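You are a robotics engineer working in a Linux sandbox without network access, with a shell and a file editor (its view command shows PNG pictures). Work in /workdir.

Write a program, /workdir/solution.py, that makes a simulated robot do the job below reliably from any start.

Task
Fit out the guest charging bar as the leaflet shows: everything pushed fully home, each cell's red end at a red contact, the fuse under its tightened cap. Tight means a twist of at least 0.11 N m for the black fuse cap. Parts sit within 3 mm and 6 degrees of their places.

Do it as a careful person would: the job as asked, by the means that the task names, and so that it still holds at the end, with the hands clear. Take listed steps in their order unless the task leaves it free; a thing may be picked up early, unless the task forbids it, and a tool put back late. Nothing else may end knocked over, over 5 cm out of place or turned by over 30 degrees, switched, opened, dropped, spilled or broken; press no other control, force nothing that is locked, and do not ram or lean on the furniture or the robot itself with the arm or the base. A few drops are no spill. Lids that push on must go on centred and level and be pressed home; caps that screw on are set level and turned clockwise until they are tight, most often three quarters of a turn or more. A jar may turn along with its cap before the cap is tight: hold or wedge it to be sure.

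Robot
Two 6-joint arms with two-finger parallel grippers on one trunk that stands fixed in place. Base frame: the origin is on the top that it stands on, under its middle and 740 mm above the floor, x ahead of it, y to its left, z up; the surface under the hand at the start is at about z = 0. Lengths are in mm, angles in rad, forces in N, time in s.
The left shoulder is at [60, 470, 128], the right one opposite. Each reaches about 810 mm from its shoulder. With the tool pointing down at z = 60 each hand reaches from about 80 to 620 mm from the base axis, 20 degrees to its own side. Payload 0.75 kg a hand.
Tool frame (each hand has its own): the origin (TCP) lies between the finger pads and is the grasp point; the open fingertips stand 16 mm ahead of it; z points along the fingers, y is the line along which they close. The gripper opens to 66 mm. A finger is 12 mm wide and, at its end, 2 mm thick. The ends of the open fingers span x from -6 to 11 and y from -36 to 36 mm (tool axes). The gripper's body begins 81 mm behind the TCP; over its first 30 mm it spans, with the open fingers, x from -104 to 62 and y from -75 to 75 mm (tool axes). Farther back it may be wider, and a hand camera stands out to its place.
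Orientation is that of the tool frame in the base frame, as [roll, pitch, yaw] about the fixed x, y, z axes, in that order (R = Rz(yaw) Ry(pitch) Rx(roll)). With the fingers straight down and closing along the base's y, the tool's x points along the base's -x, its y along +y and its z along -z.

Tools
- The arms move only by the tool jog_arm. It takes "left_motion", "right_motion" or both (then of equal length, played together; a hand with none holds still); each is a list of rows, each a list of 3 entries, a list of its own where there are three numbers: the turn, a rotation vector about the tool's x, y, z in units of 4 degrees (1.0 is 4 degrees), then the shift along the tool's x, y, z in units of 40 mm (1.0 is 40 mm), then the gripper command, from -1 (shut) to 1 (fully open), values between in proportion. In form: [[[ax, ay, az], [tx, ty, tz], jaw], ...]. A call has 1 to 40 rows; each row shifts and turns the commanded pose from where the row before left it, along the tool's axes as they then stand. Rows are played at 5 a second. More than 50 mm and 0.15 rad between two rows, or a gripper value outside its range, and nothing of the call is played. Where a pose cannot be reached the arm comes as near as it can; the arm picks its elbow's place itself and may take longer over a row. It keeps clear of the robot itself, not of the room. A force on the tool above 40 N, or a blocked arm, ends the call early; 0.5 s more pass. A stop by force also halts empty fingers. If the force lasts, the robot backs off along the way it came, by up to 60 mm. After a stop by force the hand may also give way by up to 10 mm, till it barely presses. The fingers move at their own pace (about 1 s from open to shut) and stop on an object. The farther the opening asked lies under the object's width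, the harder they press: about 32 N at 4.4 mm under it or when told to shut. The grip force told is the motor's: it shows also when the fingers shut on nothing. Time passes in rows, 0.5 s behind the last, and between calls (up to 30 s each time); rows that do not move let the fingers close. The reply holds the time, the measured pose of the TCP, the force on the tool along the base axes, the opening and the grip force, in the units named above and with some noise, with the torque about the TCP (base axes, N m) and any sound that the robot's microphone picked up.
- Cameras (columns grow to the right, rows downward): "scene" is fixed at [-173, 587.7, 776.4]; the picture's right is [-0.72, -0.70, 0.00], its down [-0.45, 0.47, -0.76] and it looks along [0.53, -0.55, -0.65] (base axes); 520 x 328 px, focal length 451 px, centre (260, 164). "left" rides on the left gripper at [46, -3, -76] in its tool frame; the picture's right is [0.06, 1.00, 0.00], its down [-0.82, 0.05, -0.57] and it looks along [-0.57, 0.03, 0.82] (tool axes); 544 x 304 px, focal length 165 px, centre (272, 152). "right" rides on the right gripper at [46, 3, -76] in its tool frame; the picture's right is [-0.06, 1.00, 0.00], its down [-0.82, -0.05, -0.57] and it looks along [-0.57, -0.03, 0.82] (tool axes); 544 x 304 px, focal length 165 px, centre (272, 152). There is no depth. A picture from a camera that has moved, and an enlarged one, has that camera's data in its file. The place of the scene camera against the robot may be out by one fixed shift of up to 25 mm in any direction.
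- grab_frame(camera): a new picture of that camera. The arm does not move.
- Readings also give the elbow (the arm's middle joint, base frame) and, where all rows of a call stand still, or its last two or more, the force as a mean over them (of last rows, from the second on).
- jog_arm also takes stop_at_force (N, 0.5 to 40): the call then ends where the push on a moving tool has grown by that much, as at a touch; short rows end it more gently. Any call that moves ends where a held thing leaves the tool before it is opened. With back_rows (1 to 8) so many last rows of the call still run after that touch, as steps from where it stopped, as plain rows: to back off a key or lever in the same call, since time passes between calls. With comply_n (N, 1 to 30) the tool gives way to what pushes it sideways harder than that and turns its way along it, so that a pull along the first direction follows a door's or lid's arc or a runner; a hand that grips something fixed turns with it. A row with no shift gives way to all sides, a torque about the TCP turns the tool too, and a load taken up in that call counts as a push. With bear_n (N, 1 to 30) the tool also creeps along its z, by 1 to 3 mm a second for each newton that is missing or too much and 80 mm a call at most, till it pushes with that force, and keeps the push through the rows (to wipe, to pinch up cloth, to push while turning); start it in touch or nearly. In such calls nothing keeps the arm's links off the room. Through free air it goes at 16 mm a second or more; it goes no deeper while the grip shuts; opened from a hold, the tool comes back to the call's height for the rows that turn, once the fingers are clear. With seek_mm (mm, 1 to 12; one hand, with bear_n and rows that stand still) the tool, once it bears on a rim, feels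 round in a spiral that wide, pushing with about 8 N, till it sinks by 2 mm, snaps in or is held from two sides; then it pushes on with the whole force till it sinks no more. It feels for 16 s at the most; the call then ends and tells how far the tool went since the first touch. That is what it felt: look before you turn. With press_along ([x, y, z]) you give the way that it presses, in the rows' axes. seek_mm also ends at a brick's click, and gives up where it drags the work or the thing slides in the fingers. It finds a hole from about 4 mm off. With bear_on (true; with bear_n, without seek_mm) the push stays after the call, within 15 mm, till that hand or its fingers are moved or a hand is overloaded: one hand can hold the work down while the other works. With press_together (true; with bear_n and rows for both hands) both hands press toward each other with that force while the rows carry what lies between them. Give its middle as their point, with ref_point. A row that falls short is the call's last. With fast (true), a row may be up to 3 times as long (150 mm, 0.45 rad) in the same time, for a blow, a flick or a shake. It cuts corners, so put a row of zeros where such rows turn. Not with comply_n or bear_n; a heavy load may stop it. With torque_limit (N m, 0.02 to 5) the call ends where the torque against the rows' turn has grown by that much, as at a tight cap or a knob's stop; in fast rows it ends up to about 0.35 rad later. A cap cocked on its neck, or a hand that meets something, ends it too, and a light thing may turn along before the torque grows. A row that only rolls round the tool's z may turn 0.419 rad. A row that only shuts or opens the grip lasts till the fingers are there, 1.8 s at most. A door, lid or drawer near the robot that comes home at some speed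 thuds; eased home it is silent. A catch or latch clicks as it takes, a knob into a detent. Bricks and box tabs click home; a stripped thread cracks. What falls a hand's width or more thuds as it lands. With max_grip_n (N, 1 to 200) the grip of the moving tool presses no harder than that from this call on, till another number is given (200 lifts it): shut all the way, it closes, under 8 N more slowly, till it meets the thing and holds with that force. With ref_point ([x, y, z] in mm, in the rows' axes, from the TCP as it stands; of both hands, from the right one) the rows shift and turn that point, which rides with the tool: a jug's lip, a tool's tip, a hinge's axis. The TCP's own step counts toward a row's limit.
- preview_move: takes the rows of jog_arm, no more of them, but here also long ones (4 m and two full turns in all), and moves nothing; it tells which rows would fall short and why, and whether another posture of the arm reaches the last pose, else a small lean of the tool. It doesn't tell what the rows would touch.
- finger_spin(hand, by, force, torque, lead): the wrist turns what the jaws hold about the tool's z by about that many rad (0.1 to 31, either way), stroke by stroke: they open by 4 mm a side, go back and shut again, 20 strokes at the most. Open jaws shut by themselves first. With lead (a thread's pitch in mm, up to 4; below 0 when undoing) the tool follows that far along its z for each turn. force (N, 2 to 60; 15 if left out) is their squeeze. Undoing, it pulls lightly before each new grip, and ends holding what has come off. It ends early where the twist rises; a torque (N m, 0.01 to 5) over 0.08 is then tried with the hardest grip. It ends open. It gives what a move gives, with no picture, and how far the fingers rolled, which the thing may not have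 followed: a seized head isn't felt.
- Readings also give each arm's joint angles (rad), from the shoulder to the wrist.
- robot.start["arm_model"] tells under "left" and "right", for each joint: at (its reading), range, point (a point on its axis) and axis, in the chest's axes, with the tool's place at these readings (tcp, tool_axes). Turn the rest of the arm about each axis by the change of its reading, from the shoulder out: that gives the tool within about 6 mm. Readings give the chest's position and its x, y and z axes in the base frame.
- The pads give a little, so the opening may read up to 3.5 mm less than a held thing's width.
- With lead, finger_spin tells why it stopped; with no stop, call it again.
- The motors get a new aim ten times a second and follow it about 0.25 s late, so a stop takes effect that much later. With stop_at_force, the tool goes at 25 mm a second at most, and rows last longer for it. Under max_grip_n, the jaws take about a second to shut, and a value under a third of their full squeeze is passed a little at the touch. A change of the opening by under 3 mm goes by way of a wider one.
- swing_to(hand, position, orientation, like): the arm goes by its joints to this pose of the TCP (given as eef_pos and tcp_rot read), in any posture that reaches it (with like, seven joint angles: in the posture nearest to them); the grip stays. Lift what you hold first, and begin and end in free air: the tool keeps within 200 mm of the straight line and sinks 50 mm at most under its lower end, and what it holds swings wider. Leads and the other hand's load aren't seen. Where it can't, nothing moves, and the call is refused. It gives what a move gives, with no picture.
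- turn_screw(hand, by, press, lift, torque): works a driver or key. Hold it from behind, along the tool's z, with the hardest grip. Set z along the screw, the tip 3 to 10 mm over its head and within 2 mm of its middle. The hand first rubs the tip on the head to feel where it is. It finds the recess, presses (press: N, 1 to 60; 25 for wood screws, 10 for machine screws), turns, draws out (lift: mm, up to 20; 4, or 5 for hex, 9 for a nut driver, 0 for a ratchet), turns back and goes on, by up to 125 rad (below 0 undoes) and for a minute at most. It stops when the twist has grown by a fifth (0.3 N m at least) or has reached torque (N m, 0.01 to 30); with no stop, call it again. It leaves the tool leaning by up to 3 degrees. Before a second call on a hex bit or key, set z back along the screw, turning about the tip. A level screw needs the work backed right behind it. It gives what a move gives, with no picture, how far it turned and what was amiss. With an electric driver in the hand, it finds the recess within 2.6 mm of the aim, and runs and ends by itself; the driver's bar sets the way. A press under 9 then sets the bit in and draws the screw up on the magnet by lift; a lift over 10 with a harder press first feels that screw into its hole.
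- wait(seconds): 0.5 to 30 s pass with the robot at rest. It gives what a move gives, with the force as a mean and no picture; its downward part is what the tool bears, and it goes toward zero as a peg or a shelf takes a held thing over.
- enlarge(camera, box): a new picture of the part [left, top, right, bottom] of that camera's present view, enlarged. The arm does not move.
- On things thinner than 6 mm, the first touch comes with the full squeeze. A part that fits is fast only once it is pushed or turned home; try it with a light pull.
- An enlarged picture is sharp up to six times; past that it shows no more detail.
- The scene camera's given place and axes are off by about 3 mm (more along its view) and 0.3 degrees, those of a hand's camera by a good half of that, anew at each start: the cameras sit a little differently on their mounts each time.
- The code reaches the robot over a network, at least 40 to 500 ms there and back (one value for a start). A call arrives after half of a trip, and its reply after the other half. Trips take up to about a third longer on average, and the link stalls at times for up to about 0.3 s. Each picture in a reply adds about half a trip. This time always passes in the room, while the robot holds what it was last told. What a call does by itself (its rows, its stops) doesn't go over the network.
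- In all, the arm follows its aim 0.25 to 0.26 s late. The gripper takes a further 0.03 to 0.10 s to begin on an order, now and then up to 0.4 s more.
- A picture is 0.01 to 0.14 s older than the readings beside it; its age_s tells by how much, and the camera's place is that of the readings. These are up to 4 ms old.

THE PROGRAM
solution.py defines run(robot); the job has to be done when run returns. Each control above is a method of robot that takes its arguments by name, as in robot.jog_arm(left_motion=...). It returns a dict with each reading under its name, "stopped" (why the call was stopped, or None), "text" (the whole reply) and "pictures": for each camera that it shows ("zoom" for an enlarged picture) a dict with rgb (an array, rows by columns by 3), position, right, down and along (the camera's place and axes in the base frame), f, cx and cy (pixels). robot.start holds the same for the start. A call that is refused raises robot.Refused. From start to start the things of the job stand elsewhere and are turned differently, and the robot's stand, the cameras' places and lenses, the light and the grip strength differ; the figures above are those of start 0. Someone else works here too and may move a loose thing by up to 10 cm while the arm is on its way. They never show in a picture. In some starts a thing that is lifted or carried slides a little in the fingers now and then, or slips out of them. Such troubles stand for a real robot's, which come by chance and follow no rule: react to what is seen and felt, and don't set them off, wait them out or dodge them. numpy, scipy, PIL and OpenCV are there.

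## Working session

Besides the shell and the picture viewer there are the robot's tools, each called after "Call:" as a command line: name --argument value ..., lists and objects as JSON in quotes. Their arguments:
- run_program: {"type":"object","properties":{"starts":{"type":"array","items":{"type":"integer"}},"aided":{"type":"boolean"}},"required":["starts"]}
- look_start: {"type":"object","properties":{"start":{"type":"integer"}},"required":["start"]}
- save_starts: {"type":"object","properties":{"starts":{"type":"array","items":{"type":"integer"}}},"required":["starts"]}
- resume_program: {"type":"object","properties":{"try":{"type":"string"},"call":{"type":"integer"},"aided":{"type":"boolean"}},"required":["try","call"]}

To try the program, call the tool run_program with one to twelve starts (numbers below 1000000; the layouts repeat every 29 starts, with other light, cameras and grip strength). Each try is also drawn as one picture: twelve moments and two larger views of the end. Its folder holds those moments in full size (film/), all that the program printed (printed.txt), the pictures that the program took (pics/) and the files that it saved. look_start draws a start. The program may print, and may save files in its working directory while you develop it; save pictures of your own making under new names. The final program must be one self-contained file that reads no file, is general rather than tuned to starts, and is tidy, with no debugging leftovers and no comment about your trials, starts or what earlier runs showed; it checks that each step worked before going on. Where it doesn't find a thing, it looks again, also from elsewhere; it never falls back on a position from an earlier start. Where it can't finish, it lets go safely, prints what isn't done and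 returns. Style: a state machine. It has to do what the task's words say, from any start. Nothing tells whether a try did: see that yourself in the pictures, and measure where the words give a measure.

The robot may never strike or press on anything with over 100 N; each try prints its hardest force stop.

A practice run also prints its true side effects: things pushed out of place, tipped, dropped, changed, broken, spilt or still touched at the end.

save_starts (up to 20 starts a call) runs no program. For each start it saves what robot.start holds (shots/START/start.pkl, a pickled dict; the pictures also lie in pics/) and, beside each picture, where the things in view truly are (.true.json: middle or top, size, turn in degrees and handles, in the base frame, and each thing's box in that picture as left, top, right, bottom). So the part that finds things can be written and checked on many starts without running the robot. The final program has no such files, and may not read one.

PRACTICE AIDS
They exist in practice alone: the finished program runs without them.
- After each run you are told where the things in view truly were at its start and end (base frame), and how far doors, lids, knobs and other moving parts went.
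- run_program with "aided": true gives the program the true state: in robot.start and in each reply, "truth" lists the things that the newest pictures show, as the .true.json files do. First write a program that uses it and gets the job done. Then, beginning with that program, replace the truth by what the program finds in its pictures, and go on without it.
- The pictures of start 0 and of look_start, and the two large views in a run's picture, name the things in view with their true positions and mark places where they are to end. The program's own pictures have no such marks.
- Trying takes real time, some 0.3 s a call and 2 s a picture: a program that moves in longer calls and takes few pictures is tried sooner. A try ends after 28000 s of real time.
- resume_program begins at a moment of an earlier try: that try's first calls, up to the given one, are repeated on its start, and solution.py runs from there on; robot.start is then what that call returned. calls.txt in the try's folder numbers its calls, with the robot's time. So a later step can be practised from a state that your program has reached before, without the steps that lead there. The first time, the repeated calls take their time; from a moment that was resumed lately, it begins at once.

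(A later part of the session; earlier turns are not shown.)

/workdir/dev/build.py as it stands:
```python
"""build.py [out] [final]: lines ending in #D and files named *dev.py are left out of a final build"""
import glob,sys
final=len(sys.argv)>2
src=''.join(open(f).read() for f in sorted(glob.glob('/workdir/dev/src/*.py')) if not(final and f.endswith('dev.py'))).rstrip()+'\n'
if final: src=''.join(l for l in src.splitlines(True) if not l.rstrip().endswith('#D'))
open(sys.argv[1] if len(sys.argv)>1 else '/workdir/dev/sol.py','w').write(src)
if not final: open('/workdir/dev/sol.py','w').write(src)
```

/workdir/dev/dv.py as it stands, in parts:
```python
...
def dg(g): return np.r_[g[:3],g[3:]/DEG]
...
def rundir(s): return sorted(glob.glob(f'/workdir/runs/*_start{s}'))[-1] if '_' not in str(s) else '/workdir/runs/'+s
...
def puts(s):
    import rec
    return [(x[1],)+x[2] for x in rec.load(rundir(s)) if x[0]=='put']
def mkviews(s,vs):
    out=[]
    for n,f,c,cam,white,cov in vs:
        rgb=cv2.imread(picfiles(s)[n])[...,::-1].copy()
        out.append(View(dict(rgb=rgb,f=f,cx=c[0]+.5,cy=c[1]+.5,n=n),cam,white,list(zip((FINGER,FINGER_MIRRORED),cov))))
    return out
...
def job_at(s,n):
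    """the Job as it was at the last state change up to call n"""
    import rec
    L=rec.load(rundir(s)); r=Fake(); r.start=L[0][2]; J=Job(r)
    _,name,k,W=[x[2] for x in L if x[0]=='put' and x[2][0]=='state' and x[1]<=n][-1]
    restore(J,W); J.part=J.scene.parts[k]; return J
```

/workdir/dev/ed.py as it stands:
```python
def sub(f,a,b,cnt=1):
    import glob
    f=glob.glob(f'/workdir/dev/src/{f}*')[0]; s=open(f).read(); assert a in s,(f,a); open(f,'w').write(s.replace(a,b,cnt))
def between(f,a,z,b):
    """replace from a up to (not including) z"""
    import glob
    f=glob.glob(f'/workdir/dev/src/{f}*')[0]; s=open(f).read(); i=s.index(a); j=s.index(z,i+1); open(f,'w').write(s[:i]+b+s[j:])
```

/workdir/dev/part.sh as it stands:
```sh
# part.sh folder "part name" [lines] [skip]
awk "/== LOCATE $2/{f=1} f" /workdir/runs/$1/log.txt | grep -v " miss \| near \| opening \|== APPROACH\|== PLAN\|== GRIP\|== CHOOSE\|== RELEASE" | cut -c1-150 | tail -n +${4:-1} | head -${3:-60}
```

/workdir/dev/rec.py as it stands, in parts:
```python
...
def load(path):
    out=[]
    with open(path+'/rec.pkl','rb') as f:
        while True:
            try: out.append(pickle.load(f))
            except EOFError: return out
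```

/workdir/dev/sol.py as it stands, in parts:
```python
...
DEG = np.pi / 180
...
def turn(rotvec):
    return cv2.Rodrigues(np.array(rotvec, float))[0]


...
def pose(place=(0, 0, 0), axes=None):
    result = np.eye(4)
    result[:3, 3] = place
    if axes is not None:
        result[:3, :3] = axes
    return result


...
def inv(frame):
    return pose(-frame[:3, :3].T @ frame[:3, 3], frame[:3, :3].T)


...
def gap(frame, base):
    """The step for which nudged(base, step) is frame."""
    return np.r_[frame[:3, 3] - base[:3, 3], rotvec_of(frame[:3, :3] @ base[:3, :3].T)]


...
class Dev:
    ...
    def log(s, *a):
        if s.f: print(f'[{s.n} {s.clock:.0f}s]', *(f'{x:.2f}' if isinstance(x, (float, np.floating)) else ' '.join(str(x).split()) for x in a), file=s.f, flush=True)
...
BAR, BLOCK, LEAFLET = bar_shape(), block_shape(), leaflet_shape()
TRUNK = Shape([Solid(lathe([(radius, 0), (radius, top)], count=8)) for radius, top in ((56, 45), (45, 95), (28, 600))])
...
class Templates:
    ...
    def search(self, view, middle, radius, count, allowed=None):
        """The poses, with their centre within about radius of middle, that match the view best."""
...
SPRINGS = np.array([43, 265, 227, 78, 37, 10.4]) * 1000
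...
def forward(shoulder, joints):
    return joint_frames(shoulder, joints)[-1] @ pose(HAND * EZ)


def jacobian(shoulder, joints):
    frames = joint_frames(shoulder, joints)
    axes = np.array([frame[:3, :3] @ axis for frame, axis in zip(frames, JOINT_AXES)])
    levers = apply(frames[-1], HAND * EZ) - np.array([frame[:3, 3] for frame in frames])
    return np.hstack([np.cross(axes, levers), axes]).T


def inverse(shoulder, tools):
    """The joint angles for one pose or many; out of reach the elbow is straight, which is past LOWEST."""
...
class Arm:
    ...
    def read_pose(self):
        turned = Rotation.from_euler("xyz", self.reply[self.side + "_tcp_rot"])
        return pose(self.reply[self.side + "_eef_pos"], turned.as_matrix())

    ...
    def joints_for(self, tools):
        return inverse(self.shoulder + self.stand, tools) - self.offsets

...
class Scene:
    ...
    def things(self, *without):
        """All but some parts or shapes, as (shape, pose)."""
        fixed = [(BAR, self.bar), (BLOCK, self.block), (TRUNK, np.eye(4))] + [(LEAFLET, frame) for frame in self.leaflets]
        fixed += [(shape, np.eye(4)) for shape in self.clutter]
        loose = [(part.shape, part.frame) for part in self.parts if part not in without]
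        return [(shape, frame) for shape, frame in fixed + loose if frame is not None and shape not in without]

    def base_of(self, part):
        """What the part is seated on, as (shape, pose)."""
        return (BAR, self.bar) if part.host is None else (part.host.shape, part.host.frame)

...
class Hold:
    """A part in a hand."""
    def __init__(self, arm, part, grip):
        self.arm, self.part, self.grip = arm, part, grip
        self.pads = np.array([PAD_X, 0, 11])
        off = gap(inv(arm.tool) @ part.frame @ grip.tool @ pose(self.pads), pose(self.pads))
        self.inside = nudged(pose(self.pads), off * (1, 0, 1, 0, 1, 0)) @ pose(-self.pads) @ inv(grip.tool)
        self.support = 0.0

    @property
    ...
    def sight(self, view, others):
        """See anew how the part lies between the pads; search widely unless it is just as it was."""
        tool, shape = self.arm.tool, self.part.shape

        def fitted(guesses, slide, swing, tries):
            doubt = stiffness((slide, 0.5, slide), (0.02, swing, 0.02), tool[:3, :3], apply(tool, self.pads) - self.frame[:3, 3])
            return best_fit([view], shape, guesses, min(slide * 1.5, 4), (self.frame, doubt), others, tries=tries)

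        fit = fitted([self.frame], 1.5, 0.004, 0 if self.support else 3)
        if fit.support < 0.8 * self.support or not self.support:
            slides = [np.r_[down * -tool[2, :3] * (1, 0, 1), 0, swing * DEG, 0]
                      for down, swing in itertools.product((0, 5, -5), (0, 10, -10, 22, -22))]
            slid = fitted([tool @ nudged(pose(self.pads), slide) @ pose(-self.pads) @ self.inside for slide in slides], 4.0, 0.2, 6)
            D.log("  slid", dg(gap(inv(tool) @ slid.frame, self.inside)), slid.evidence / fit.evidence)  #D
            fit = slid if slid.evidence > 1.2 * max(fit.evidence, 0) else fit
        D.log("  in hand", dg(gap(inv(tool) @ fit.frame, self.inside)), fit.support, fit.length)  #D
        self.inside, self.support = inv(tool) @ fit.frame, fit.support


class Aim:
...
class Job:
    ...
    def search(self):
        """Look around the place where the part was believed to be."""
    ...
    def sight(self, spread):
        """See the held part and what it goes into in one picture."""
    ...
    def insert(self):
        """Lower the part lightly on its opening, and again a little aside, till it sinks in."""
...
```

```bash
cd /workdir/runs; cat > /workdir/dev/st_usb.py <<'E'
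import sys,glob,re
for run in sys.argv[2:]:
  for d in sorted(glob.glob(f'/workdir/runs/{run}_start*'),key=lambda d:int(d.split('start')[1])):
    cur='';out=[]
    for l in open(d+'/log.txt'):
        m=re.search(r'== (\w+) (.*) cpu',l)
        if m: cur=m[2]; st=m[1]; continue
        if sys.argv[1] not in cur or st=='INSPECT': continue
        v=[[float(x) for x in g.replace(',',' ').split()] for g in re.findall(r'\[([-\d. ,e+]+)\]',l)]
        if ' leg ' in l and 'True' in l: m=re.search(r'w ([\d.]+) tilt ([-\d.]+)',l); out.append(f'<w{float(m[1]):.0f} t{float(m[2]):.0f}>')
        elif ' peck ' in l: out.append(f'{"P" if "IN" in l else "p"}{v[2][2]:.1f}')
        elif ' press ' in l: out.append(f'F{l.split("press ")[1].split()[0]}:{v[0][2]:.1f}')
        elif 'HEARD' in l: out.append(l.split()[-1].upper())
        elif ' check ' in l: out.append(f'chk({v[0][2]:.1f},{(v[0][3]**2+v[0][4]**2)**.5:.1f}d)')
        elif 'SETBACK' in l: out.append('!')
    print(d.split('start')[1],' '.join(out)[:330])
E
python3 /workdir/dev/st_usb.py yellow 021 023; echo; python3 /workdir/dev/st_usb.py teal 023
```

```text
11 <w28 t20> P4.9 SNAP F8:2.0 F16:0.3 chk(1.7,0.8d)
14 <w20 t60> P5.0 SNAP F8:0.7 F16:0.2 chk(1.0,2.3d)
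15 <w28 t20> p5.7 SNAP P2.2 F8:1.2 chk(1.2,0.5d)
16 <w28 t20> P3.5 SNAP F8:0.8 F16:0.4 chk(-1.0,0.7d)
17 <w28 t70> p9.0 p9.0 P4.9 SNAP F8:2.0 F16:0.3 chk(3.0,5.8d) <w28 t20> F8:2.1 F16:1.7 F24:0.3 F30:-1.3 F34:-2.7 chk(-0.4,2.9d)
18 <w28 t50> P5.4 p8.2 P4.9 SNAP F8:0.5 F16:0.2 chk(-0.7,3.6d)
19 <w28 t20> P5.5 SNAP F8:1.4 F16:0.2 chk(2.4,2.6d)
20 <w28 t20> P4.3 SNAP F8:1.6 F16:1.0 chk(1.8,0.1d)
21 <w28 t20> P5.0 SNAP F8:1.2 F16:-0.2 chk(0.6,2.1d)
22 <w28 t20> P5.1 SNAP F8:1.6 F16:0.6 chk(2.3,2.5d)
23 <w28 t80> P4.7 SNAP F8:0.5 F16:-0.2 chk(0.3,1.2d)
24 ! <w28 t60> ! <w28 t60> ! <w28 t60> ! <w28 t60> ! <w28 t60> ! <w28 t60> ! <w28 t60> ! <w28 t60> ! <w28 t60> !
26 <w28 t20> P4.5 SNAP F8:1.2 F13:1.0 chk(1.0,0.6d)
27 <w28 t20> P4.1 SNAP F8:1.7 F13:-0.5 chk(0.8,0.4d)
28 
29 <w28 t30> P5.2 SNAP F8:1.0 F13:1.2 chk(2.6,2.7d) chk(1.7,3.6d) chk(1.4,2.2d)
31 <w28 t20> P5.2 SNAP F8:1.9 F13:1.7 chk(-0.5,0.5d)
33 <w28 t20> P5.0 p6.0 P2.9 SNAP F8:1.1 F13:1.0 chk(0.9,0.4d)
36 <w20 t60> p5.8 P4.5 SNAP F8:1.1 F13:0.6 chk(0.7,2.8d)
37 <w28 t30> p6.3 P5.5 p10.1 p9.4 p9.0 p9.1 p9.3 p9.4 p9.1 p8.8 p7.8 p5.7 P4.2 F8:-1.6 F16:-18.7 F23:-22.4 F29:-27.9 F34:-43.5 chk(1.9,0.2d) chk(1.8,1.3d) ! ! <w28 t60> p9.0 P5.3 SNAP F8:0.7 F13:0.3 chk(0.8,1.5d)
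38 <w28 t30> p5.8 P4.9 SNAP F8:-0.3 F13:-0.4 chk(-0.3,0.2d)
41 <w28 t20> P5.4 P5.4 p8.1 p7.4 p6.4 p9.6 P4.6 SNAP F8:1.5 F13:1.1 chk(2.9,4.3d) chk(2.1,3.7d) chk(2.9,4.9d) ! <w28 t20> F8:0.9 F16:0.7 F23:-1.5 F29:-7.2 POP F34:-33.3 chk(1.9,0.8d) chk(4.9,0.6d) ! ! <w12 t80> P4.0 SNAP F8:-0.6 F13:-1.4 chk(0.2,1.8d)
42 <w28 t20> P5.3 p10.0 P5.1 p10.3 p8.9 p9.0 P5.2 p10.5 p9.2 p7.7 p7.6 p8.7 p8.7 P5.2 ! <w12 t80> p8.4 p8.1 p8.2 p8.2 p8.5 p10.9 p8.7 p8.5 p6.9 P3.8 SNAP F8:0.6 F13:-3.8 chk(0.2,2.0d)
53 <w28 t50> P5.2 p8.9 p9.5 p9.5 P5.4 P5.3 p5.5 P5.2 SNAP F8:1.7 F13:0.8 chk(2.0,1.3d) chk(2.1,1.3d) chk(1.6,3.4d)

26 <w12 t20> P4.5 F8:2.0 SNAP F16:-1.0 F21:-1.1 chk(0.2,0.4d)
27 <w12 t20> P4.9 p5.8 P3.2 SNAP F8:0.3 F13:0.2 chk(0.3,0.7d)
28 
29 <w12 t20> p6.5 P3.2 SNAP F8:0.2 F13:0.1 chk(-0.1,0.1d)
31 <w12 t20> p5.7 P3.5 SNAP F8:1.5 F13:0.8 chk(0.7,0.4d)
33 <w12 t20> p5.7 P3.9 SNAP F8:1.4 F13:1.1 chk(0.2,0.8d)
36 <w12 t20> ! <w12 t30> p5.7 P5.1 SNAP F8:2.2 F13:0.5 chk(0.5,1.0d)
37 <w12 t20> p6.0 P4.4 SNAP F8:0.3 F13:0.3 chk(0.5,0.4d)
38 <w12 t20> P5.2 F8:2.1 SNAP F16:-0.4 F21:-0.4 chk(0.5,1.0d)
41 <w12 t20> P5.4 F8:2.0 SNAP F16:0.2 F21:0.1 chk(0.4,1.0d)
42 <w12 t20> p7.1 P2.9 SNAP F8:0.0 F13:-0.2 chk(1.9,1.7d)
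53 <w12 t20> P4.8 F8:1.0 SNAP F16:-0.5 F21:-0.7 chk(0.1,1.0d)
```

```bash
cd /workdir/runs; for p in black white "red trav" blue; do echo $p; python3 /workdir/dev/st_usb.py "$p" 023 | cut -c1-250; done
```

```text
black
26 <w38 t-0> P12.6 F8:6.1 SNAP F16:0.5 F21:-0.4 chk(-1.6,0.9d)
27 <w38 t-40> P12.7 F8:5.7 F16:1.8 SNAP F23:-1.1 F28:-3.1 chk(-1.1,0.8d)
28 
29 <w26 t-30> p18.1 P13.2 F8:6.1 F16:3.8 F23:2.4 F29:1.0 F34:0.1 chk(1.7,2.4d) chk(1.9,3.2d) ! <w38 t-0> SNAP F8:-0.1 F13:-0.9 chk(-1.2,0.8d)
31 <w38 t-40> P12.5 F8:4.6 SNAP F16:-0.6 F21:-1.5 chk(-1.8,0.1d)
33 <w38 t-0> P12.3 F8:4.9 SNAP F16:-0.1 F21:-0.3 chk(-1.6,0.7d)
36 <w38 t-10> P9.9 F8:3.2 SNAP F16:-0.7 F21:-1.8 chk(-1.9,1.6d)
37 ! <w38 t-40> P12.4 F8:4.8 SNAP F16:-1.4 F21:-1.9 chk(-1.6,0.3d)
38 <w38 t-40> p18.6 p17.6 p18.0 p18.1 p18.9 P12.8 F8:3.9 SNAP F16:0.0 F21:-0.5 chk(-0.8,0.8d)
41 <w38 t-40> p16.9 p17.0 P12.2 F8:3.7 SNAP F16:-1.4 F21:-2.3 chk(-1.4,0.6d)
42 <w38 t10> ! ! ! <w26 t-30> P13.1 F8:5.3 F16:3.9 F23:3.0 F29:-0.7 F34:-13.2 chk(1.7,2.4d) chk(1.6,2.8d) ! <w38 t-0> F8:0.7 SNAP F16:-0.4 F21:-2.1 chk(-1.3,1.1d)
53 <w38 t-0> P11.6 F8:2.7 SNAP F16:-0.8 F21:-1.2 chk(-2.4,1.0d)
white
26 <w38 t-50> P10.8 F8:3.9 SNAP F16:-1.3 F21:-2.4 chk(-0.0,2.3d)
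27 <w38 t-40> P12.2 F8:3.9 SNAP F16:-1.7 F21:-6.8 chk(-0.8,1.0d)
28 
29 <w38 t10> P12.1 F8:4.7 SNAP F16:-0.3 F21:-1.0 chk(-0.4,0.4d)
31 <w38 t-0> P11.9 F8:4.9 SNAP F16:-0.1 F21:-0.7 chk(-0.7,0.5d)
33 <w38 t-60> ! <w38 t-40> P12.1 F8:4.8 SNAP F16:-0.7 F21:-1.8 chk(-0.8,0.4d)
36 <w38 t-0> P11.4 F8:4.6 SNAP F16:-0.3 F21:-1.6 chk(-0.7,0.7d)
37 <w38 t-0> P13.1 F8:5.4 SNAP F16:-0.5 F21:-0.6 chk(-0.6,0.4d)
38 <w38 t-50> P11.0 F8:3.8 SNAP F16:-1.0 F21:-2.6 chk(-0.3,2.2d)
41 <w38 t-60> P12.1 F8:3.6 SNAP F16:-1.0 F21:-4.7 chk(0.1,2.0d)
42 ! <w38 t-40> P11.3 F8:3.6 SNAP F16:-1.6 F21:-7.2 chk(-0.9,0.6d)
53 <w38 t-60> P11.9 F8:5.6 SNAP F16:-0.6 F21:-3.9 chk(-0.9,1.1d)
red trav
26 <w38 t-0> P12.9 F8:4.7 SNAP F16:0.3 F21:-0.9 chk(-1.6,1.6d)
27 <w38 t10> P12.1 F8:4.9 SNAP F16:-0.3 F21:-1.5 chk(-2.2,0.9d)
28 
29 <w38 t-0> P13.2 F8:6.8 F16:1.1 SNAP F23:-1.6 F28:-4.3 chk(-2.0,1.3d)
31 <w38 t-0> P9.6 F8:4.0 F16:1.6 SNAP F23:-1.1 F28:-1.4 chk(-1.9,1.5d)
33 <w38 t-0> P12.3 F8:4.8 SNAP F16:-0.5 F21:-1.1 chk(-1.7,1.7d)
36 <w38 t-0> P11.9 F8:4.6 SNAP F16:-0.5 F21:-1.9 chk(-2.3,1.6d)
37 <w38 t-0> P12.7 F8:5.1 SNAP F16:-0.7 F21:-1.4 chk(-2.0,1.6d)
38 <w38 t-0> P13.7 F8:5.1 SNAP F16:-0.6 F21:-1.0 chk(-1.7,1.5d)
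41 <w38 t-0> P12.3 F8:3.7 SNAP F16:-0.9 F21:-1.6 chk(-2.1,1.6d)
42 <w36 t10> p18.4 p17.7 P13.9 F8:3.4 SNAP F16:-0.6 F21:-1.1 chk(-2.1,0.7d)
53 <w38 t-0> P12.3 F8:5.2 F16:1.4 SNAP F23:-1.0 F28:-1.7 chk(-2.4,1.8d)
blue
26 <w28 t10> P10.0 F8:4.7 SNAP F16:0.9 F21:0.8 chk(1.9,1.0d)
27 <w28 t-0> p16.0 p15.6 P10.2 F8:4.9 SNAP F16:-0.2 F21:-0.7 chk(0.7,0.1d) chk(0.1,0.4d)
28 
29 <w28 t10> P10.4 F8:4.0 SNAP F16:1.3 F21:1.0 chk(1.7,0.8d)
31 <w28 t20> P9.6 F8:5.8 SNAP F16:2.0 F21:1.4 chk(1.5,1.1d)
33 <w28 t20> P9.5 F8:4.7 SNAP F16:0.5 F21:0.4 chk(1.6,0.3d)
36 <w28 t10> P10.6 F8:5.3 SNAP F16:1.5 F21:-0.1 chk(1.4,0.9d)
37 <w28 t10> P11.6 F8:6.0 SNAP F16:1.4 F21:1.0 chk(1.4,1.2d)
38 <w28 t50> P11.3 F8:5.7 SNAP F16:0.5 F21:0.2 chk(0.6,0.6d)
41 <w28 t10> P7.8 F8:2.7 SNAP F16:1.3 F21:1.2 chk(1.4,1.3d)
42 <w28 t70> p14.1 P7.7 F8:3.0 SNAP F16:-2.4 F21:-10.5 chk(0.2,0.5d)
53 <w28 t10> P9.4 F8:3.7 SNAP F16:1.1 F21:0.8 chk(1.7,0.5d)
```

```bash
cd /workdir/runs; bash /workdir/dev/part.sh 023_start29 "black" 36;  bash /workdir/dev/part.sh 023_start42 "black" 100 | grep -n "" | sed -n '14,50p'
```

```text
[335 632s] == LOCATE black USB charger cpu 73
[339 638s] located [ 272.5 230.7 19. 112.6 -90. -156.2] [0.69 0.69 0.69] 1.00 moved [-0.8 1.8 0. 0. -0. 1. ]
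[339 638s] leg left w 26 tilt -100.00 tool [259.8 242.8 28.4 180. -10. 136.4] goal [126.8 170. 19. 0. -90. 0. ] False
[348 654s] == CARRY black USB charger cpu 76
[349 656s] == SET_DOWN black USB charger cpu 76
[351 658s] slid [ 1. 0.3 -0.9 1. 0.6 -0.1] 1.01
[351 658s] in hand [ 1.1 0.3 -1.2 1. 0.2 -0.1] 0.69 143.43
[355 668s] == LOCATE black USB charger cpu 76
[359 672s] located [ 128.6 171.5 19. 134.1 -90. -134.6] [0.8 0.79 0.8 ] 1.00 moved [ 1.1 0.9 1.3 0. 0.4 -0.6]
[359 672s] leg left w 26 tilt -30.00 tool [ 99.4 171.7 26.4 179.9 60. 179.4] goal [228.8 55.7 40. 0. 0. 89.6] True
[369 688s] == CARRY black USB charger cpu 79
[372 696s] slid [ 1.2 -0.9 -0.6 1.3 1.9 0.9] 1.01
[372 696s] in hand [ 0.3 -0.8 -1.3 1.1 -0.1 0.7] 0.78 178.32
[372 696s] base [ 0.66 0.87 -0.19] total [ 0.7 0.9 -0.2 0.1 0.1 0.2] 0.79 91.20
[372 696s] offset [-1.73 -6.57 63.34] [-1.8 -2.1 -1. ]
[372 696s] room 11.03 leeway 0.27 support 0.78
[372 696s] == INSERT black USB charger cpu 80
[374 699s] in hand [ 0. -0.1 -0. 0. -0. 0. ] 0.77 178.32
[374 699s] base [ 0.35 -0.05 0.02] total [ 1. 0.8 -0.2 0. 0. 0.2] 0.93 86.40
[374 699s] offset [-1.79 -4.2 34.01] [-1.1 -0.7 -0.6]
[377 704s] peck [0. 0.] [-0.68 0.35 21.31] [-0.19 -1.52 18.11] out [1.5, -1.0, 12.5]
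[381 709s] peck [0.33 1.3 ] [-1.31 1.45 21.98] [ 1.87 0.58 13.21] IN [2.5, -1.9, 7.0]
[382 709s] in hand [ 0.5 0. 0.3 -0.1 -0. 0. ] 0.75 185.30
[382 709s] base [-0.07 -0. -0.22] total [ 0.9 0.8 -0.4 0.1 0. 0.2] 0.96 56.00
[382 709s] offset [ 1.07 -0.61 13.29] [-0.3 0. -0. ]
[382 709s] == PRESS black USB charger cpu 81
[383 711s] press 8 [1.66 0.38 6.07] [-0.4 0.2 0. ] [2.9, -1.7, 10.9]
[384 713s] press 16 [1.18 1.4 3.81] [-0.6 0.4 -0.2] [4.9, -6.8, 17.4]
[385 714s] press 23 [0.73 2. 2.43] [-0.8 0.8 -0.4] [10.0, -16.1, 23.8]
[386 716s] press 29 [0.27 3.04 1.04] [-0.8 1.1 -0.6] [10.6, -18.5, 22.5]
[387 717s] press 34 [0.11 3.74 0.06] [-0.9 1.4 -0.6] [8.7, -21.8, 23.8]
[388 718s] eased [-0.11 3.55 -0.11] [5.5, -12.1, 5.9]
[390 722s] == CHECK black USB charger cpu 81
[392 727s] base [ 2.32 2.49 -1.15] total [ 2.3 2.5 -1.1 0.5 -0.6 0.4] 0.69 687.20
[392 727s] check black USB charger [ 1.1 0.1 1.7 -1.9 1.5 0.2] 0.84 224.85 1.00 of 1.30
[395 737s] base [-0.32 0.96 1.5 ] total [-0.3 1. 1.5 0.1 -0.2 -0. ] 0.70 528.80
14:[363 751s] == LOCATE black USB charger cpu 78
15:[367 763s] located [ 342.4 -124.6 30.2 90.9 69.9 1. ] [0.29 0.23 0. ] 1.00 moved [ 1.2 -0.3 -0.7 12.1 -1.3 0.8]
16:[367 763s] == SEARCH black USB charger cpu 80
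17:[371 771s] searched [152.1 -62.5 19. -65.2 -90. -80.3] 0.87 1.00
18:[371 771s] SETBACK it was not where it had been
19:[371 771s] == RECOVER black USB charger cpu 84
20:[371 771s] == LOCATE black USB charger cpu 84
21:[375 782s] located [152. -61.6 19. 61.9 90. 96.2] [0.67 0.67 0.67] 1.00 moved [-0.1 1. 0. 0. 0. -0.3]
22:[375 782s] leg left w 26 tilt 90.00 tool [ 172.5 -47.6 29. 180. 0. -145.7] goal [ 179.1 74.8 19. -150. 90. 0. ] False
23:[388 804s] == CARRY black USB charger cpu 87
24:[389 807s] == SET_DOWN black USB charger cpu 87
25:[391 814s] slid [ 0.8 0.2 -1.1 0. -0.6 0.2] 1.01
26:[391 814s] in hand [ 0.7 0.2 -1.2 -0.1 -0.1 0.2] 0.66 160.87
27:[395 823s] == LOCATE black USB charger cpu 88
28:[399 827s] located [ 179.2 78.2 19. 87.7 90. -121.1] [0.75 0.75 0.75] 1.00 moved [ 0.5 2.8 -0.1 -0. 0.2 1.2]
29:[399 827s] leg left w 26 tilt -30.00 tool [ 153.6 92.3 26.4 -180. 60. 151.2] goal [281.2 9.6 40. 0. 0. -89.4] True
30:[409 851s] == CARRY black USB charger cpu 90
31:[412 859s] slid [-0.8 -0.6 -0.8 1.1 -0.2 0.7] 1.00
32:[412 859s] in hand [-0.7 -0.6 -0.7 1.1 -0. 0.6] 0.75 178.32
33:[412 859s] base [-0.86 0.32 -0.22] total [-0.9 0.3 -0.2 0. -0.1 -0.1] 0.80 97.60
34:[412 859s] offset [ 2.27 -2. 58.72] [-1.2 -1.7 0.2]
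35:[412 859s] room 13.03 leeway 0.34 support 0.75
36:[412 859s] == INSERT black USB charger cpu 91
37:[414 863s] in hand [ 0. -0. 0.4 0. 0.2 0.1] 0.75 189.95
38:[414 863s] base [ 0.04 -0.07 -0.01] total [-0.8 0.2 -0.2 0. -0. -0.1] 0.96 56.00
39:[414 863s] offset [-0.27 -1.4 28.38] [-0.8 -0. 0.1]
40:[417 868s] peck [0. 0.] [ 0.1 -0.72 21.51] [ 0.92 -0.17 13.05] IN [3.5, -2.6, 6.0]
41:[418 868s] in hand [ 0. 0.3 0.1 -0.3 0.1 -0.3] 0.75 200.80
42:[418 868s] base [-0.18 -0. 0.14] total [-1. 0.2 -0.1 0. 0. -0.1] 0.97 54.40
43:[418 868s] offset [ 0.6 0.49 12.74] [-0.2 0.2 0.1]
44:[418 868s] == PRESS black USB charger cpu 92
45:[419 871s] press 8 [0.44 0.74 5.27] [-0.4 0.3 -0.2] [5.7, -9.5, 11.5]
46:[420 873s] press 16 [0.12 0.93 3.88] [-0.4 0.4 -0.2] [7.5, -13.6, 17.0]
47:[421 874s] press 23 [-0.26 1.92 2.98] [-0.4 0.6 -0.4] [7.1, -14.2, 19.4]
48:[422 876s] press 29 [-0.97 5. -0.73] [-0.1 1.2 -0.4] [11.7, -20.9, 24.5]
49:[423 878s] press 34 [ -1.18 14.68 -13.15] [ 1.7 2. -0.6] [13.7, -20.2, 23.9]
50:[424 879s] eased [ -1.08 14.69 -13.14] [2.0, -4.7, 12.3]
```

```bash
cd /workdir/dev; cat tr.py; cat src/12_dev.py | head -60; cat rec.py
```

```text
"""tr.py start side a b : tool trace over calls"""
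from dv import *
import rec
def trace(s,side,a,b):
    J=job_at(s,a); arm=J.rig.arms[side=='right']; L=[x for x in rec.load(rundir(s)) if x[0]!='put']
    for n in range(a,b+1):
        name,k,r=L[n]
        if side+'_eef_pos' not in r: print(n,name); continue
        arm.reply=r; arm.read=arm.read_pose(); rows=k.get(side+'_motion',[])
        T=np.eye(4)
        for w in rows: T=T@pose(np.array(w[1])*40,turn(np.array(w[0])*4*DEG))
        print(n,name,len(rows),'cmd',(arm.read[:3,:3]@T[:3,3]).round(1),'tool',ps(arm.tool).round(1),'q',(arm.joints/DEG).round(2),'F',r[side+'_force'],r[side+'_gripper_width'])
if __name__=='__main__':
    A=sys.argv[1:]
    while A: print('--',A[:4]); trace(A[0],A[1],int(A[2]),int(A[3])); A=A[4:]
import pickle, time
np.set_printoptions(precision=2, suppress=True, linewidth=250)
def ps(T): return None if T is None else np.r_[T[:3, 3], Rotation.from_matrix(T[:3, :3]).as_euler('xyz') / DEG].round(1)
def dg(g): return np.r_[g[:3], g[3:] / DEG].round(1)
class Dev:
    n = 0; clock = 0; f = None; job = None
    def begin(s, robot):
        s.r = robot; s.start = robot.start; s.Refused = robot.Refused; s.f = open('log.txt', 'w'); s.p = open('rec.pkl', 'wb')
        s.old = None
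        if robot.start['clock'] > 1:
            import sys, glob; sys.path.insert(0, '/workdir/dev'); import rec
            d, n = open('/workdir/dev/resume.txt').read().split(); L = rec.load('/workdir/runs/' + d)
            s.start = L[0][2]; s.old = [x[2] for x in L if x[0] == 'put' and x[1] == int(n) and x[2][0] == 'state'][-1]; s.log('resumed', d, s.old[1:3])
        pickle.dump(('start', {}, s.start), s.p)
        return s
    def resume(s, J, state):
        if s.old is None: return state
        restore(J, s.old[3]); J.part = J.scene.parts[s.old[2]]; J.part.setbacks = 0; J.surveys = 1
        for a in J.rig.arms: a.reply = s.r.start; a.read = a.read_pose()
        return State.CHOOSE
    def log(s, *a):
        if s.f: print(f'[{s.n} {s.clock:.0f}s]', *(f'{x:.2f}' if isinstance(x, (float, np.floating)) else ' '.join(str(x).split()) for x in a), file=s.f, flush=True)
    def put(s, *a):
        if s.f: pickle.dump(('put', s.n, a), s.p); s.p.flush()
    def world(s):
        sc = s.job.scene
        return dict(bar=sc.bar, block=sc.block, leaflets=sc.leaflets, clutter=[c.points for c in sc.clutter],
                    parts=[(p.frame, p.seated, p.setbacks, p.failures, p.ruled_out) for p in sc.parts],
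                    arms=[{k: getattr(a, k) for k in ('offsets', 'stand', 'mount', 'told_mount', 'white', 'sag', 'commanded', 'read', 'jaw')} for a in s.job.rig.arms])
    def state(s, state):
        p = s.job.part
        s.log('==', state.name, p and p.name, f'cpu {time.process_time():.0f}'); s.put('state', state.name, p and s.job.scene.parts.index(p), s.world())
    def views(s, tag, views, *items):
        if s.f:
            ps_ = s.job.scene.parts
            s.put('views', tag, [(v.picture['n'], v.f, v.centre, v.camera, v.white, [c[1] for c in v.covers]) for v in views],
                  [(ps_.index(p) if isinstance(p, Part) else p, T) for p, T in items])
    def __getattr__(s, name):
        fn = getattr(s.r, name)
        def w(**k):
            r = fn(**k); s.n += 1; s.clock = r.get('clock', s.clock)
            if r.get('truth'): s.truth = r['truth']
            if r.get('heard'): s.log('HEARD', r['heard'])
            if r.get('stopped'): s.log('STOPPED', r['stopped'])
            pickle.dump((name, k, {a: b for a, b in r.items() if a != 'pictures'}), s.p); s.p.flush(); return r
        return w
D = Dev()


def restore(J, W):
    sc = J.scene; sc.bar, sc.block, sc.leaflets = W['bar'], W['block'], W['leaflets']; sc.clutter = [Shape([Solid(p)]) for p in W['clutter']]
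    for p, w in zip(sc.parts, W['parts']): p.frame, p.seated, p.setbacks, p.failures, p.ruled_out = w
    for a, w in zip(J.rig.arms, W['arms']): a.__dict__.update(w)


"""dev wrapper: records every robot call"""
import pickle,time,numpy as np
class Rec:
    def __init__(s,robot):
        s.r=robot; s.start=robot.start; s.Refused=robot.Refused; s.f=open('log.txt','w'); s.p=open('rec.pkl','wb'); s.n=0; s.t0=time.time(); s.clock=0
        pickle.dump(('start',{},robot.start),s.p)
    def log(s,*a): print(f'[{s.n} {s.clock:.0f}s]',*a,file=s.f,flush=True)
    def put(s,*a): pickle.dump(('put',s.n,a),s.p); s.p.flush()
    def __getattr__(s,name):
        fn=getattr(s.r,name)
        def w(**k):
            r=fn(**k); s.n+=1; s.clock=r.get('clock',s.clock)
            if r.get('truth'): s.truth=r['truth']
            pickle.dump((name,k,{a:b for a,b in r.items() if a!='pictures'}),s.p); s.p.flush(); return r
        return w
def load(path):
    out=[]
    with open(path+'/rec.pkl','rb') as f:
        while True:
            try: out.append(pickle.load(f))
            except EOFError: return out
```

```bash
cd /workdir/dev; cat > tq.py <<'E'
"""tq.py start side a b : joint deflections and torques over calls (a at a state change)"""
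from dv import *
import rec
def trace(s,side,a,b):
    J=job_at(s,a); arm=J.rig.arms[side=='right']; L=[x for x in rec.load(rundir(s)) if x[0]!='put']; C=arm.commanded
    print('sag',arm.sag/DEG,'q',arm.joints/DEG); q0=arm.joints
    for n in range(a-2,b+1):
        name,k,r=L[n]
        if side+'_eef_pos' not in r or name!='jog_arm': continue
        arm.reply=r; arm.read=arm.read_pose()
        if n>a:
            for w in k.get(side+'_motion',[]): C=C@pose(np.array(w[1])*40,turn(np.array(w[0])*4*DEG))
        q=arm.joints; d=inverse(arm.shoulder,C)-q-arm.sag
        W=-np.r_[r[side+'_force'],np.array(r[side+'_ft_torque'])*1000]; Jm=jacobian(arm.shoulder,q)
        print(n,'dq',((q-q0)/DEG).round(1),'Kd',(d*SPRINGS/1000).round(1),'tau',(W@Jm/1000).round(1),'F',r[side+'_force'],r[side+'_ft_torque'])
A=sys.argv[1:]
while A: print('--',A[:4]); trace(A[0],A[1],int(A[2]),int(A[3])); A=A[4:]
E
python3 tq.py 023_start29 left 382 388 023_start42 left 418 424 023_start41 left 536 541
```

```text
-- ['023_start29', 'left', '382', '388']
sag [ 0.28  0.4  -0.24 -0.47 -0.19  0.18] q [ -60.46    8.63  114.73  -27.33   34.41 -130.52]
380 dq [-0.2 -1.2 -0.5  1.4  1.7 -1.8] Kd [ 0.3  8.2  4.4 -1.8 -1.   0.3] tau [ 0.5 -0.6 -4.  -0.3 -2.3  0. ] F [-5.3, 10.4, 0.3] [0.2, 0.2, -0.11]
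381 dq [ 0.2  0.  -0.1 -0.1  0.2  0.2] Kd [-0.1  2.7  2.7  0.3 -0.  -0.1] tau [-0.5  2.9  3.   0.2  0.7 -0.1] F [2.5, -1.9, 7.0] [0.28, 0.15, -0.17]
383 dq [ 0.3  0.7  0.7 -1.4 -1.1  1.7] Kd [-0.2  5.6  3.1  0.9  0.4 -0.1] tau [-0.8  4.9  4.6  0.5  1.2  0. ] F [2.9, -1.7, 10.9] [-0.04, 0.12, -0.04]
384 dq [ 0.5  0.8  1.2 -2.8 -1.4  3.3] Kd [-0.2 10.   5.8  1.8  0.7 -0.2] tau [-0.8  8.1  8.7  1.   2.5 -0. ] F [4.9, -6.8, 17.4] [-0.12, 0.06, -0.04]
385 dq [ 0.8  0.9  1.4 -3.7 -1.3  4.4] Kd [-0.2 12.4  8.9  1.9  1.  -0.1] tau [-1.1 11.5 14.3  1.5  4.5 -0.2] F [10.0, -16.1, 23.8] [0.05, -0.01, -0.18]
386 dq [ 1.1  1.1  1.6 -4.6 -1.2  5.5] Kd [-0.2 14.9 10.5  2.3  1.4 -0.1] tau [-1.3 11.7 15.3  1.8  5.4 -0. ] F [10.6, -18.5, 22.5] [-0.44, -0.4, 0.21]
387 dq [ 1.3  1.1  1.8 -5.4 -1.2  6.3] Kd [-0.2 17.  11.7  2.5  1.8 -0.1] tau [-0.1 12.6 16.7  2.2  5.7 -0.1] F [8.7, -21.8, 23.8] [-0.58, -0.71, 0.29]
388 dq [ 1.4  1.1  1.8 -5.8 -1.2  6.6] Kd [-0.1  4.1  5.   1.4  0.8 -0.1] tau [-0.3  3.6  6.7  0.7  2.7 -0.1] F [5.5, -12.1, 5.9] [-0.03, -0.38, 0.13]
-- ['023_start42', 'left', '418', '424']
sag [-0.06  0.66 -0.01  0.12 -0.32 -0.06] q [ -57.56   18.48   98.94  -27.64   38.8  -134.36]
416 dq [-0.1 -0.6 -0.9  0.5  1.4 -0.9] Kd [-0.1  5.7  5.1 -0.8 -0.8  0.2] tau [-0.1  1.4  1.5  0.2  0.7  0. ] F [0.7, -1.6, 2.0] [-0.24, -0.16, 0.16]
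417 dq [-0.   0.1 -0.2  0.1  0.1 -0.1] Kd [-0.1  2.5  2.3 -0.2  0.   0. ] tau [-0.9  3.   3.1  0.1  0.9 -0.1] F [3.5, -2.6, 6.0] [0.22, 0.11, -0.16]
419 dq [ 0.1  0.6  0.7 -1.1 -1.   1.5] Kd [-0.1  4.9  3.4  0.9  0.5 -0.1] tau [-0.4  6.3  7.5  0.9  2.6 -0.1] F [5.7, -9.5, 11.5] [0.0, 0.02, -0.09]
420 dq [ 0.1  0.7  0.8 -1.4 -1.2  1.8] Kd [-0.   9.9  7.1  0.7  0.8  0. ] tau [-0.6 10.  11.5  1.3  4.3 -0.2] F [7.5, -13.6, 17.0] [-0.42, -0.52, 0.15]
421 dq [ 0.3  0.8  1.  -1.9 -1.   2.5] Kd [-0.1 13.5  9.3  1.5  1.1 -0.1] tau [-0.4 11.4 12.6  1.8  4.6  0. ] F [7.1, -14.2, 19.4] [-0.68, -0.47, 0.32]
422 dq [ 0.6  0.9  1.4 -2.5 -0.9  3.1] Kd [-0.2 15.8 10.1  2.   1.5 -0.1] tau [-0.8 14.3 16.8  2.   6.2 -0.2] F [11.7, -20.9, 24.5] [-0.39, -0.69, 0.16]
423 dq [ 1.2  1.8  2.1 -2.2 -0.3  3.6] Kd [-0.4 14.4 10.2  1.2  1.6 -0.1] tau [-1.9 14.2 16.8  1.9  6.4 -0.2] F [13.7, -20.2, 23.9] [-0.46, -0.73, 0.26]
424 dq [ 1.3  1.8  2.2 -2.4 -0.3  4.1] Kd [-0.   4.4  5.   1.2  0.9 -0.1] tau [ 0.   6.8  6.2  0.6  2.  -0.2] F [2.0, -4.7, 12.3] [-0.09, -0.58, 0.15]
-- ['023_start41', 'left', '536', '541']
sag [-0.19  0.45 -0.24  0.28  0.17 -0.51] q [-56.45  -1.9  113.49 -13.72  57.48  41.18]
534 dq [ 0.  -0.2 -0.   0.3  0.1 -0.3] Kd [-0.   2.8  1.1 -0.4 -0.1  0. ] tau [-0.2  1.9  2.   0.   0.1 -0. ] F [1.4, -0.7, 6.1] [0.36, 0.15, -0.1]
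535 dq [ 0. -0.  0. -0. -0.  0.] Kd [-0.   1.9  1.  -0.1 -0.  -0. ] tau [-0.1  2.   2.   0.2  0.1  0. ] F [0.8, -0.5, 6.3] [0.2, 0.2, -0.03]
536 dq [0. 0. 0. 0. 0. 0.] Kd [-0.   1.8  1.  -0.1 -0.  -0. ] tau [ 0.   2.   1.6  0.2 -0.1 -0. ] F [-0.2, 0.6, 6.1] [0.15, 0.13, -0.05]
537 dq [ 1.2 -3.   4.4 -3.  -5.4  0.5] Kd [ 0.1 -3.8  1.3 -0.2  0.1 -0. ] tau [-0.5  0.7  4.3  0.2  2.1 -0.1] F [7.0, -9.8, 2.7] [0.29, 0.1, -0.12]
538 dq [ 1.2 -3.1  4.6 -2.9 -5.5  1. ] Kd [-0.   6.1  3.7  0.   0.3 -0.1] tau [-0.7  6.2  7.7  0.4  1.9 -0.1] F [5.0, -4.9, 17.7] [0.35, -0.07, -0.12]
539 dq [ 1.3 -3.2  4.9 -3.1 -5.7  1.2] Kd [-0.1  8.5  5.9  0.7  0.8 -0. ] tau [-0.9  8.5 12.   1.   4.1 -0.1] F [8.5, -11.0, 22.4] [-0.26, -0.33, 0.04]
540 dq [ 1.3 -3.2  5.3 -3.1 -5.5  1.2] Kd [ 0.  10.5  7.7  0.8  1.   0. ] tau [-0.7 10.8 14.5  1.3  4.6 -0.1] F [8.7, -12.5, 28.7] [-0.23, -0.35, 0.02]
541 dq [ 1.6 -3.2  6.1 -2.7 -4.6  1.4] Kd [-0.2 12.7  8.   0.3  0.8 -0. ] tau [-1.2 10.  12.1  0.9  3.6 -0.1] F [7.1, -7.1, 26.4] [-0.42, -0.45, 0.11]
```

```bash
cd /workdir/runs; bash /workdir/dev/part.sh 023_start37 "yellow" 100 | grep -v " base " | sed -n '7,62p'
```

```text
[468 910s] offset [ 0.66 -0.05 35.03] [0.8 1.3 0.1]
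[468 910s] room 25.00 leeway 0.42 support 0.73
[468 910s] == INSERT yellow night light cpu 84
[470 913s] in hand [-0. -0.1 0.1 0.4 0. 0.5] 0.74 122.89
[470 913s] offset [-0.94 1.65 16.33] [ 0.1 0.2 -0.6]
[474 919s] peck [0. 0.] [ 0.14 0.03 12.24] [ 0.13 -1.82 6.32] out [-0.1, 0.2, 10.3]
[475 921s] peck [0. 0.] [ 0.14 0.03 12.24] [ 0.64 -2.86 5.48] IN [0.0, 0.6, 12.1]
[476 921s] in hand [ 0.3 0.3 -0.3 -0.7 0. -0. ] 0.61 114.62
[476 921s] offset [ 0.49 -1.57 5.67] [-0.9 -0.9 0.8]
[480 927s] peck [-0.19 -0.19] [ 0.3 -1.45 12.87] [ 1.56 -5.45 10.13] out [3.0, -4.0, 17.7]
[482 929s] in hand [-0.2 -0.8 -0.2 1.2 0. -0.5] 0.60 121.13
[482 929s] offset [-0.99 1. 14.9 ] [-0. 1.3 -0.2]
[486 935s] peck [0. 0.76] [ 0.2 0.84 11.39] [ 1.1 -1.72 9.41] out [0.2, -1.3, 12.6]
[488 938s] peck [-0.38 -0.57] [-0.52 -0.36 10.67] [ 0.66 -3.3 9. ] out [1.2, -2.4, 11.9]
[490 940s] in hand [ 0.4 0.3 -0.6 -0.3 0.1 0.2] 0.55 123.98
[490 940s] offset [-0.52 1.15 16.69] [ 0.6 -1.1 -0.2]
[494 946s] peck [ 0.76 -0.19] [ 1.09 -0.7 11.89] [ 1.46 -5.14 9.08] out [-0.7, -4.0, 12.7]
[498 952s] peck [-0.76 0.76] [-0.57 0.5 11.7 ] [ 0.42 -3.34 9.26] out [0.0, -1.1, 10.8]
[500 954s] in hand [ 0.7 0.3 -1.1 -0.5 0. 0.3] 0.46 125.72
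[500 954s] offset [ 0.78 3.14 15.77] [ 0.3 -0.3 0.2]
[503 959s] peck [0.76 0.76] [ 0.69 0.8 11.13] [ 1.12 -2.84 9.36] out [-1.7, -1.2, 12.3]
[507 965s] peck [-0.38 -0.95] [-0.26 -0.59 11.12] [ 0.81 -4.14 9.07] out [0.9, -2.6, 12.8]
[509 966s] in hand [ 0.2 -0.1 -0.4 0.1 0. -0.1] 0.39 126.55
[509 966s] offset [ 0.24 2.04 15.51] [0.1 0.1 0.3]
[513 972s] peck [-0.19 1.52] [-0.59 2.07 11.37] [ 0.16 -3.39 8.84] out [1.2, -4.3, 13.8]
[517 978s] peck [-1.33 0. ] [-1. -0.61 11.36] [-0.64 -3.29 7.76] out [1.1, -3.1, 11.8]
[519 980s] in hand [-0.4 -0.1 0.3 0.3 0. 0. ] 0.35 125.23
[519 980s] offset [ 0.65 0.02 17.52] [-0.1 0.2 -0.1]
[521 984s] peck [ 0.76 -0.38] [ 0.37 -0.17 11.29] [ 0.6 -2.33 5.66] out [-1.1, 1.1, 9.8]
[522 986s] peck [ 0.76 -0.38] [ 0.37 -0.17 11.29] [ 0.55 -3.79 4.19] IN [-1.0, -2.1, 10.5]
[523 986s] in hand [-0.6 0.3 0.5 -0.3 -0. 0.1] 0.38 113.93
[523 986s] offset [ 0.42 -4.06 3.64] [-0.8 -0.4 -0.1]
[523 986s] == PRESS yellow night light cpu 86
[524 987s] press 8 [-1.11 -2.91 -1.56] [-0.2 0.2 -0.1] [3.9, -5.7, 10.6]
[525 989s] press 16 [ -8.49 8.89 -18.72] [ 2.9 1.9 -0.8] [1.3, -2.2, 7.5]
[526 990s] press 23 [-11.13 15.01 -22.44] [ 3.7 3.1 -0.6] [4.2, -4.6, 22.6]
[527 992s] press 29 [-17. 24.45 -27.92] [ 5.2 4.9 -0.6] [4.7, -5.2, 29.1]
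[528 993s] STOPPED stopped in row 4 (left hand): the force on the tool passed its limit at 41 N (the readings are from after the stop); the commanded 
[528 993s] press 34 [-25.33 38.68 -43.54] [ 8.3 7.7 -0.7] [-1.7, 0.8, -6.1]
[529 995s] eased [-40.93 63.52 -58.53] [-0.5, 1.4, 2.2]
[531 999s] == CHECK yellow night light cpu 86
[533 1002s] check yellow night light [ 0.2 -0.1 1.9 -0. 0.2 -0.7] 0.03 139.77 0.12 of 1.30
[536 1010s] check yellow night light [-0.5 -0.1 1.8 0.5 -1.2 -0.4] 0.04 147.99 0.23 of 1.30
[536 1010s] SETBACK it is not home
[536 1010s] == RECOVER yellow night light cpu 86
[536 1010s] == LOCATE yellow night light cpu 86
[540 1016s] located [231. 92.3 91.6 5.6 73.9 112.7] [0.03 0. 0. ] 1.00 moved [ 0.3 -0.2 9.8 -74.3 -8.5 15.6]
[540 1016s] == SEARCH yellow night light cpu 87
[544 1023s] searched [ 222.9 182.1 6.9 78.3 -11.1 -148.4] 0.80 1.00
[544 1023s] SETBACK it was not where it had been
[544 1023s] == RECOVER yellow night light cpu 89
[544 1023s] == LOCATE yellow night light cpu 89
[548 1032s] located [ 220.3 179.6 9.6 80.1 -15.3 -148.9] [0.76 0.76 0.76] 1.00 moved [-2.6 -2.5 2.7 -3.6 2.7 -0.2]
[548 1032s] leg left w 28 tilt 60.00 tool [ 198.8 215.1 24.6 -164.8 -19.5 -69.2] goal [231.2 92.6 80. 0. 0. 89.7] True
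[560 1063s] == CARRY yellow night light cpu 92
[563 1073s] slid [ 0.2 1.1 0.1 -0.8 0. 1.4] 0.99
```

```bash
cd /workdir/dev; cp -r src src_bak3; cat > t_slid.py <<'E'
from dv import *
def replay(s,a,b,side='left'):
    J=job_at(s,a); arm=J.rig.arms[side=='right']; part=J.part; h=None
    for x in puts(s):
        if x[1]=='views' and x[2]=='sight' and a<=x[0]<=b:
            v=mkviews(s,x[3])[0]; T=x[4][0][1]; base=x[4][1][1]; tool=v.camera@inv(arm.mount)
            arm.read=forward(arm.shoulder,arm.joints_for(tool))
            if h is None:
                h=Hold(arm,part,part.grips[0]); h.inside=inv(tool)@T
            before=h.inside; t=time.time()
            h.sight(v,J.scene.things(part,part.host,BAR,TRUNK)+[(J.scene.base_of(part)[0],base)])
            print(x[0],'change',dg(gap(h.inside,before)).round(1),'vs log',dg(gap(h.inside,inv(tool)@T)).round(1),round(h.support,2),round(time.time()-t,1))
for s,a,b in (('023_start37',468,523),('023_start41',485,513)): print(s); replay(s,a,b)
E
python3 - <<'E'
import sys; sys.path.insert(0,'/workdir/dev')
from ed import *
sub('75',"        self.support = 0.0\n","        self.support = self.best_support = 0.0\n")
sub('75',"if fit.support < 0.8 * self.support or not self.support:","if fit.support < 0.9 * self.best_support or not self.support:")
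sub('75',"fit = slid if slid.evidence > 1.2 * max(fit.evidence, 0) else fit","fit = slid if slid.evidence > 1.15 * max(fit.evidence, 0) else fit")
sub('75',"        self.inside, self.support = inv(tool) @ fit.frame, fit.support\n","        self.inside, self.support = inv(tool) @ fit.frame, fit.support\n        self.best_support = max(self.best_support, fit.support)\n")
E
python3 build.py; python3 t_slid.py; grep -n "def best_fit" -A22 src/3*.py | cut -d- -f3-; grep -n "def evidence" -B3 -A4 src/30*
```

```text
023_start37
468 change [-0.  -0.   0.   0.2 -0.   0.2] vs log [-0.  -0.   0.   0.2 -0.   0.2] 0.74 0.7
470 change [-0.  -0.1  0.   0.4  0.   0.5] vs log [-0.  -0.  -0.   0.2 -0.   0.2] 0.74 0.0
476 change [ 2.1  0.  -1.4 -0.2  4.1 -0.3] vs log [ 1.9 -0.4 -1.1  0.7  4.1 -0.1] 0.72 0.7
482 change [-1.  -0.4  0.3  0.1 -1.7 -1.1] vs log [ 1.1 -0.  -0.6 -0.4  2.4 -0.7] 0.71 0.7
490 change [ 3.   0.1 -2.1  0.3  6.2  0.5] vs log [ 3.7 -0.2 -2.1  0.2  8.5 -0.4] 0.69 0.7
500 change [ 2.3  0.2 -2.3 -0.4  4.7  0.2] vs log [ 5.2 -0.3 -3.3  0.2 13.1 -0.7] 0.71 0.7
509 change [ 0.2  0.3 -0.4 -0.1  0.   0.6] vs log [ 5.2  0.1 -3.4  0.  13.1  0.1] 0.64 0.7
519 change [ 6.1  0.1 -7.8  0.2 16.2  0.3] vs log [ 11.7   0.3 -11.5  -0.1  29.3   0.5] 0.7 0.7
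523 change [ 2.3  0.4 -5.  -0.3  9.   0.5] vs log [ 14.5   0.5 -17.   -0.2  38.2   0.6] 0.72 0.8
023_start41
485 change [-0.1 -0.   0.2  0.  -0.1 -0.1] vs log [-0.1 -0.   0.2  0.  -0.1 -0.1] 0.64 0.7
487 change [-0.1 -0.  -0.   0.  -0.2  0.1] vs log [-0.   0.  -0.  -0.1 -0.1 -0.1] 0.68 0.0
491 change [ 2.6  0.1 -1.1 -0.2  4.4  0.2] vs log [ 2.2 -0.1 -0.6  0.2  4.2  0.1] 0.69 0.7
495 change [ 0.4  0.  -0.4 -0.1  0.1  0.1] vs log [ 2.6 -0.2 -0.9  0.5  4.4  0.6] 0.61 0.7
497 change [-0.6 -0.2  0.7  0.2 -0.3 -0.4] vs log [ 2.1 -0.2 -0.5  0.6  4.1  0.5] 0.67 0.0
505 change [ 6.8 -0.2 -4.4  0.5 12.4  0.1] vs log [-0.  -0.1  0.   0.5 -0.   0.4] 0.71 0.8
513 change [ 2.3  0.  -2.  -0.2  4.9 -0. ] vs log [ 2.1 -0.1 -1.5  0.5  4.8  0.4] 0.67 0.7
src/30_vision.py:219:def best_fit(views, shape, guesses, spread, prior=None, others=(), slack=0.0, tries=6):
    """The best of several fits: from each guess, and from poses scattered about them and the best so far."""
    scatter = np.random.default_rng(0).normal(size=(tries, 6)) * spread * np.repeat([0.4, 0.4 / shape.radius], 3)
    wide, narrow = (narrowing(reach, views, guesses[0]) for reach in (spread, 0.4 * spread))

    def worth(fit):
        if prior is None:
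            return fit.evidence
        off = gap(fit.frame, prior[0])
        return fit.evidence - 0.002 * fit.length ** 0.5 * (off @ prior[1] @ off)

    fits = [fit_shape(views, shape, guess, reaches, prior, others, slack) for guess in guesses for reaches in (wide, narrow)]
    for k, step in enumerate(scatter):
        start = guesses[0] if k % 3 == 2 else max(fits, key=worth).frame
        fits.append(fit_shape(views, shape, nudged(start, step), narrow, prior, others, slack))
    return max(fits, key=worth)


160-    belief: float = 1.0
161-
162-    @property
163:    def evidence(self):
164-        return (self.support * self.belief - 0.15) * self.length ** 0.5
165-
166-
167-def stiffness(shift, angle, axes=np.eye(3), lever=(0, 0, 0)):
```

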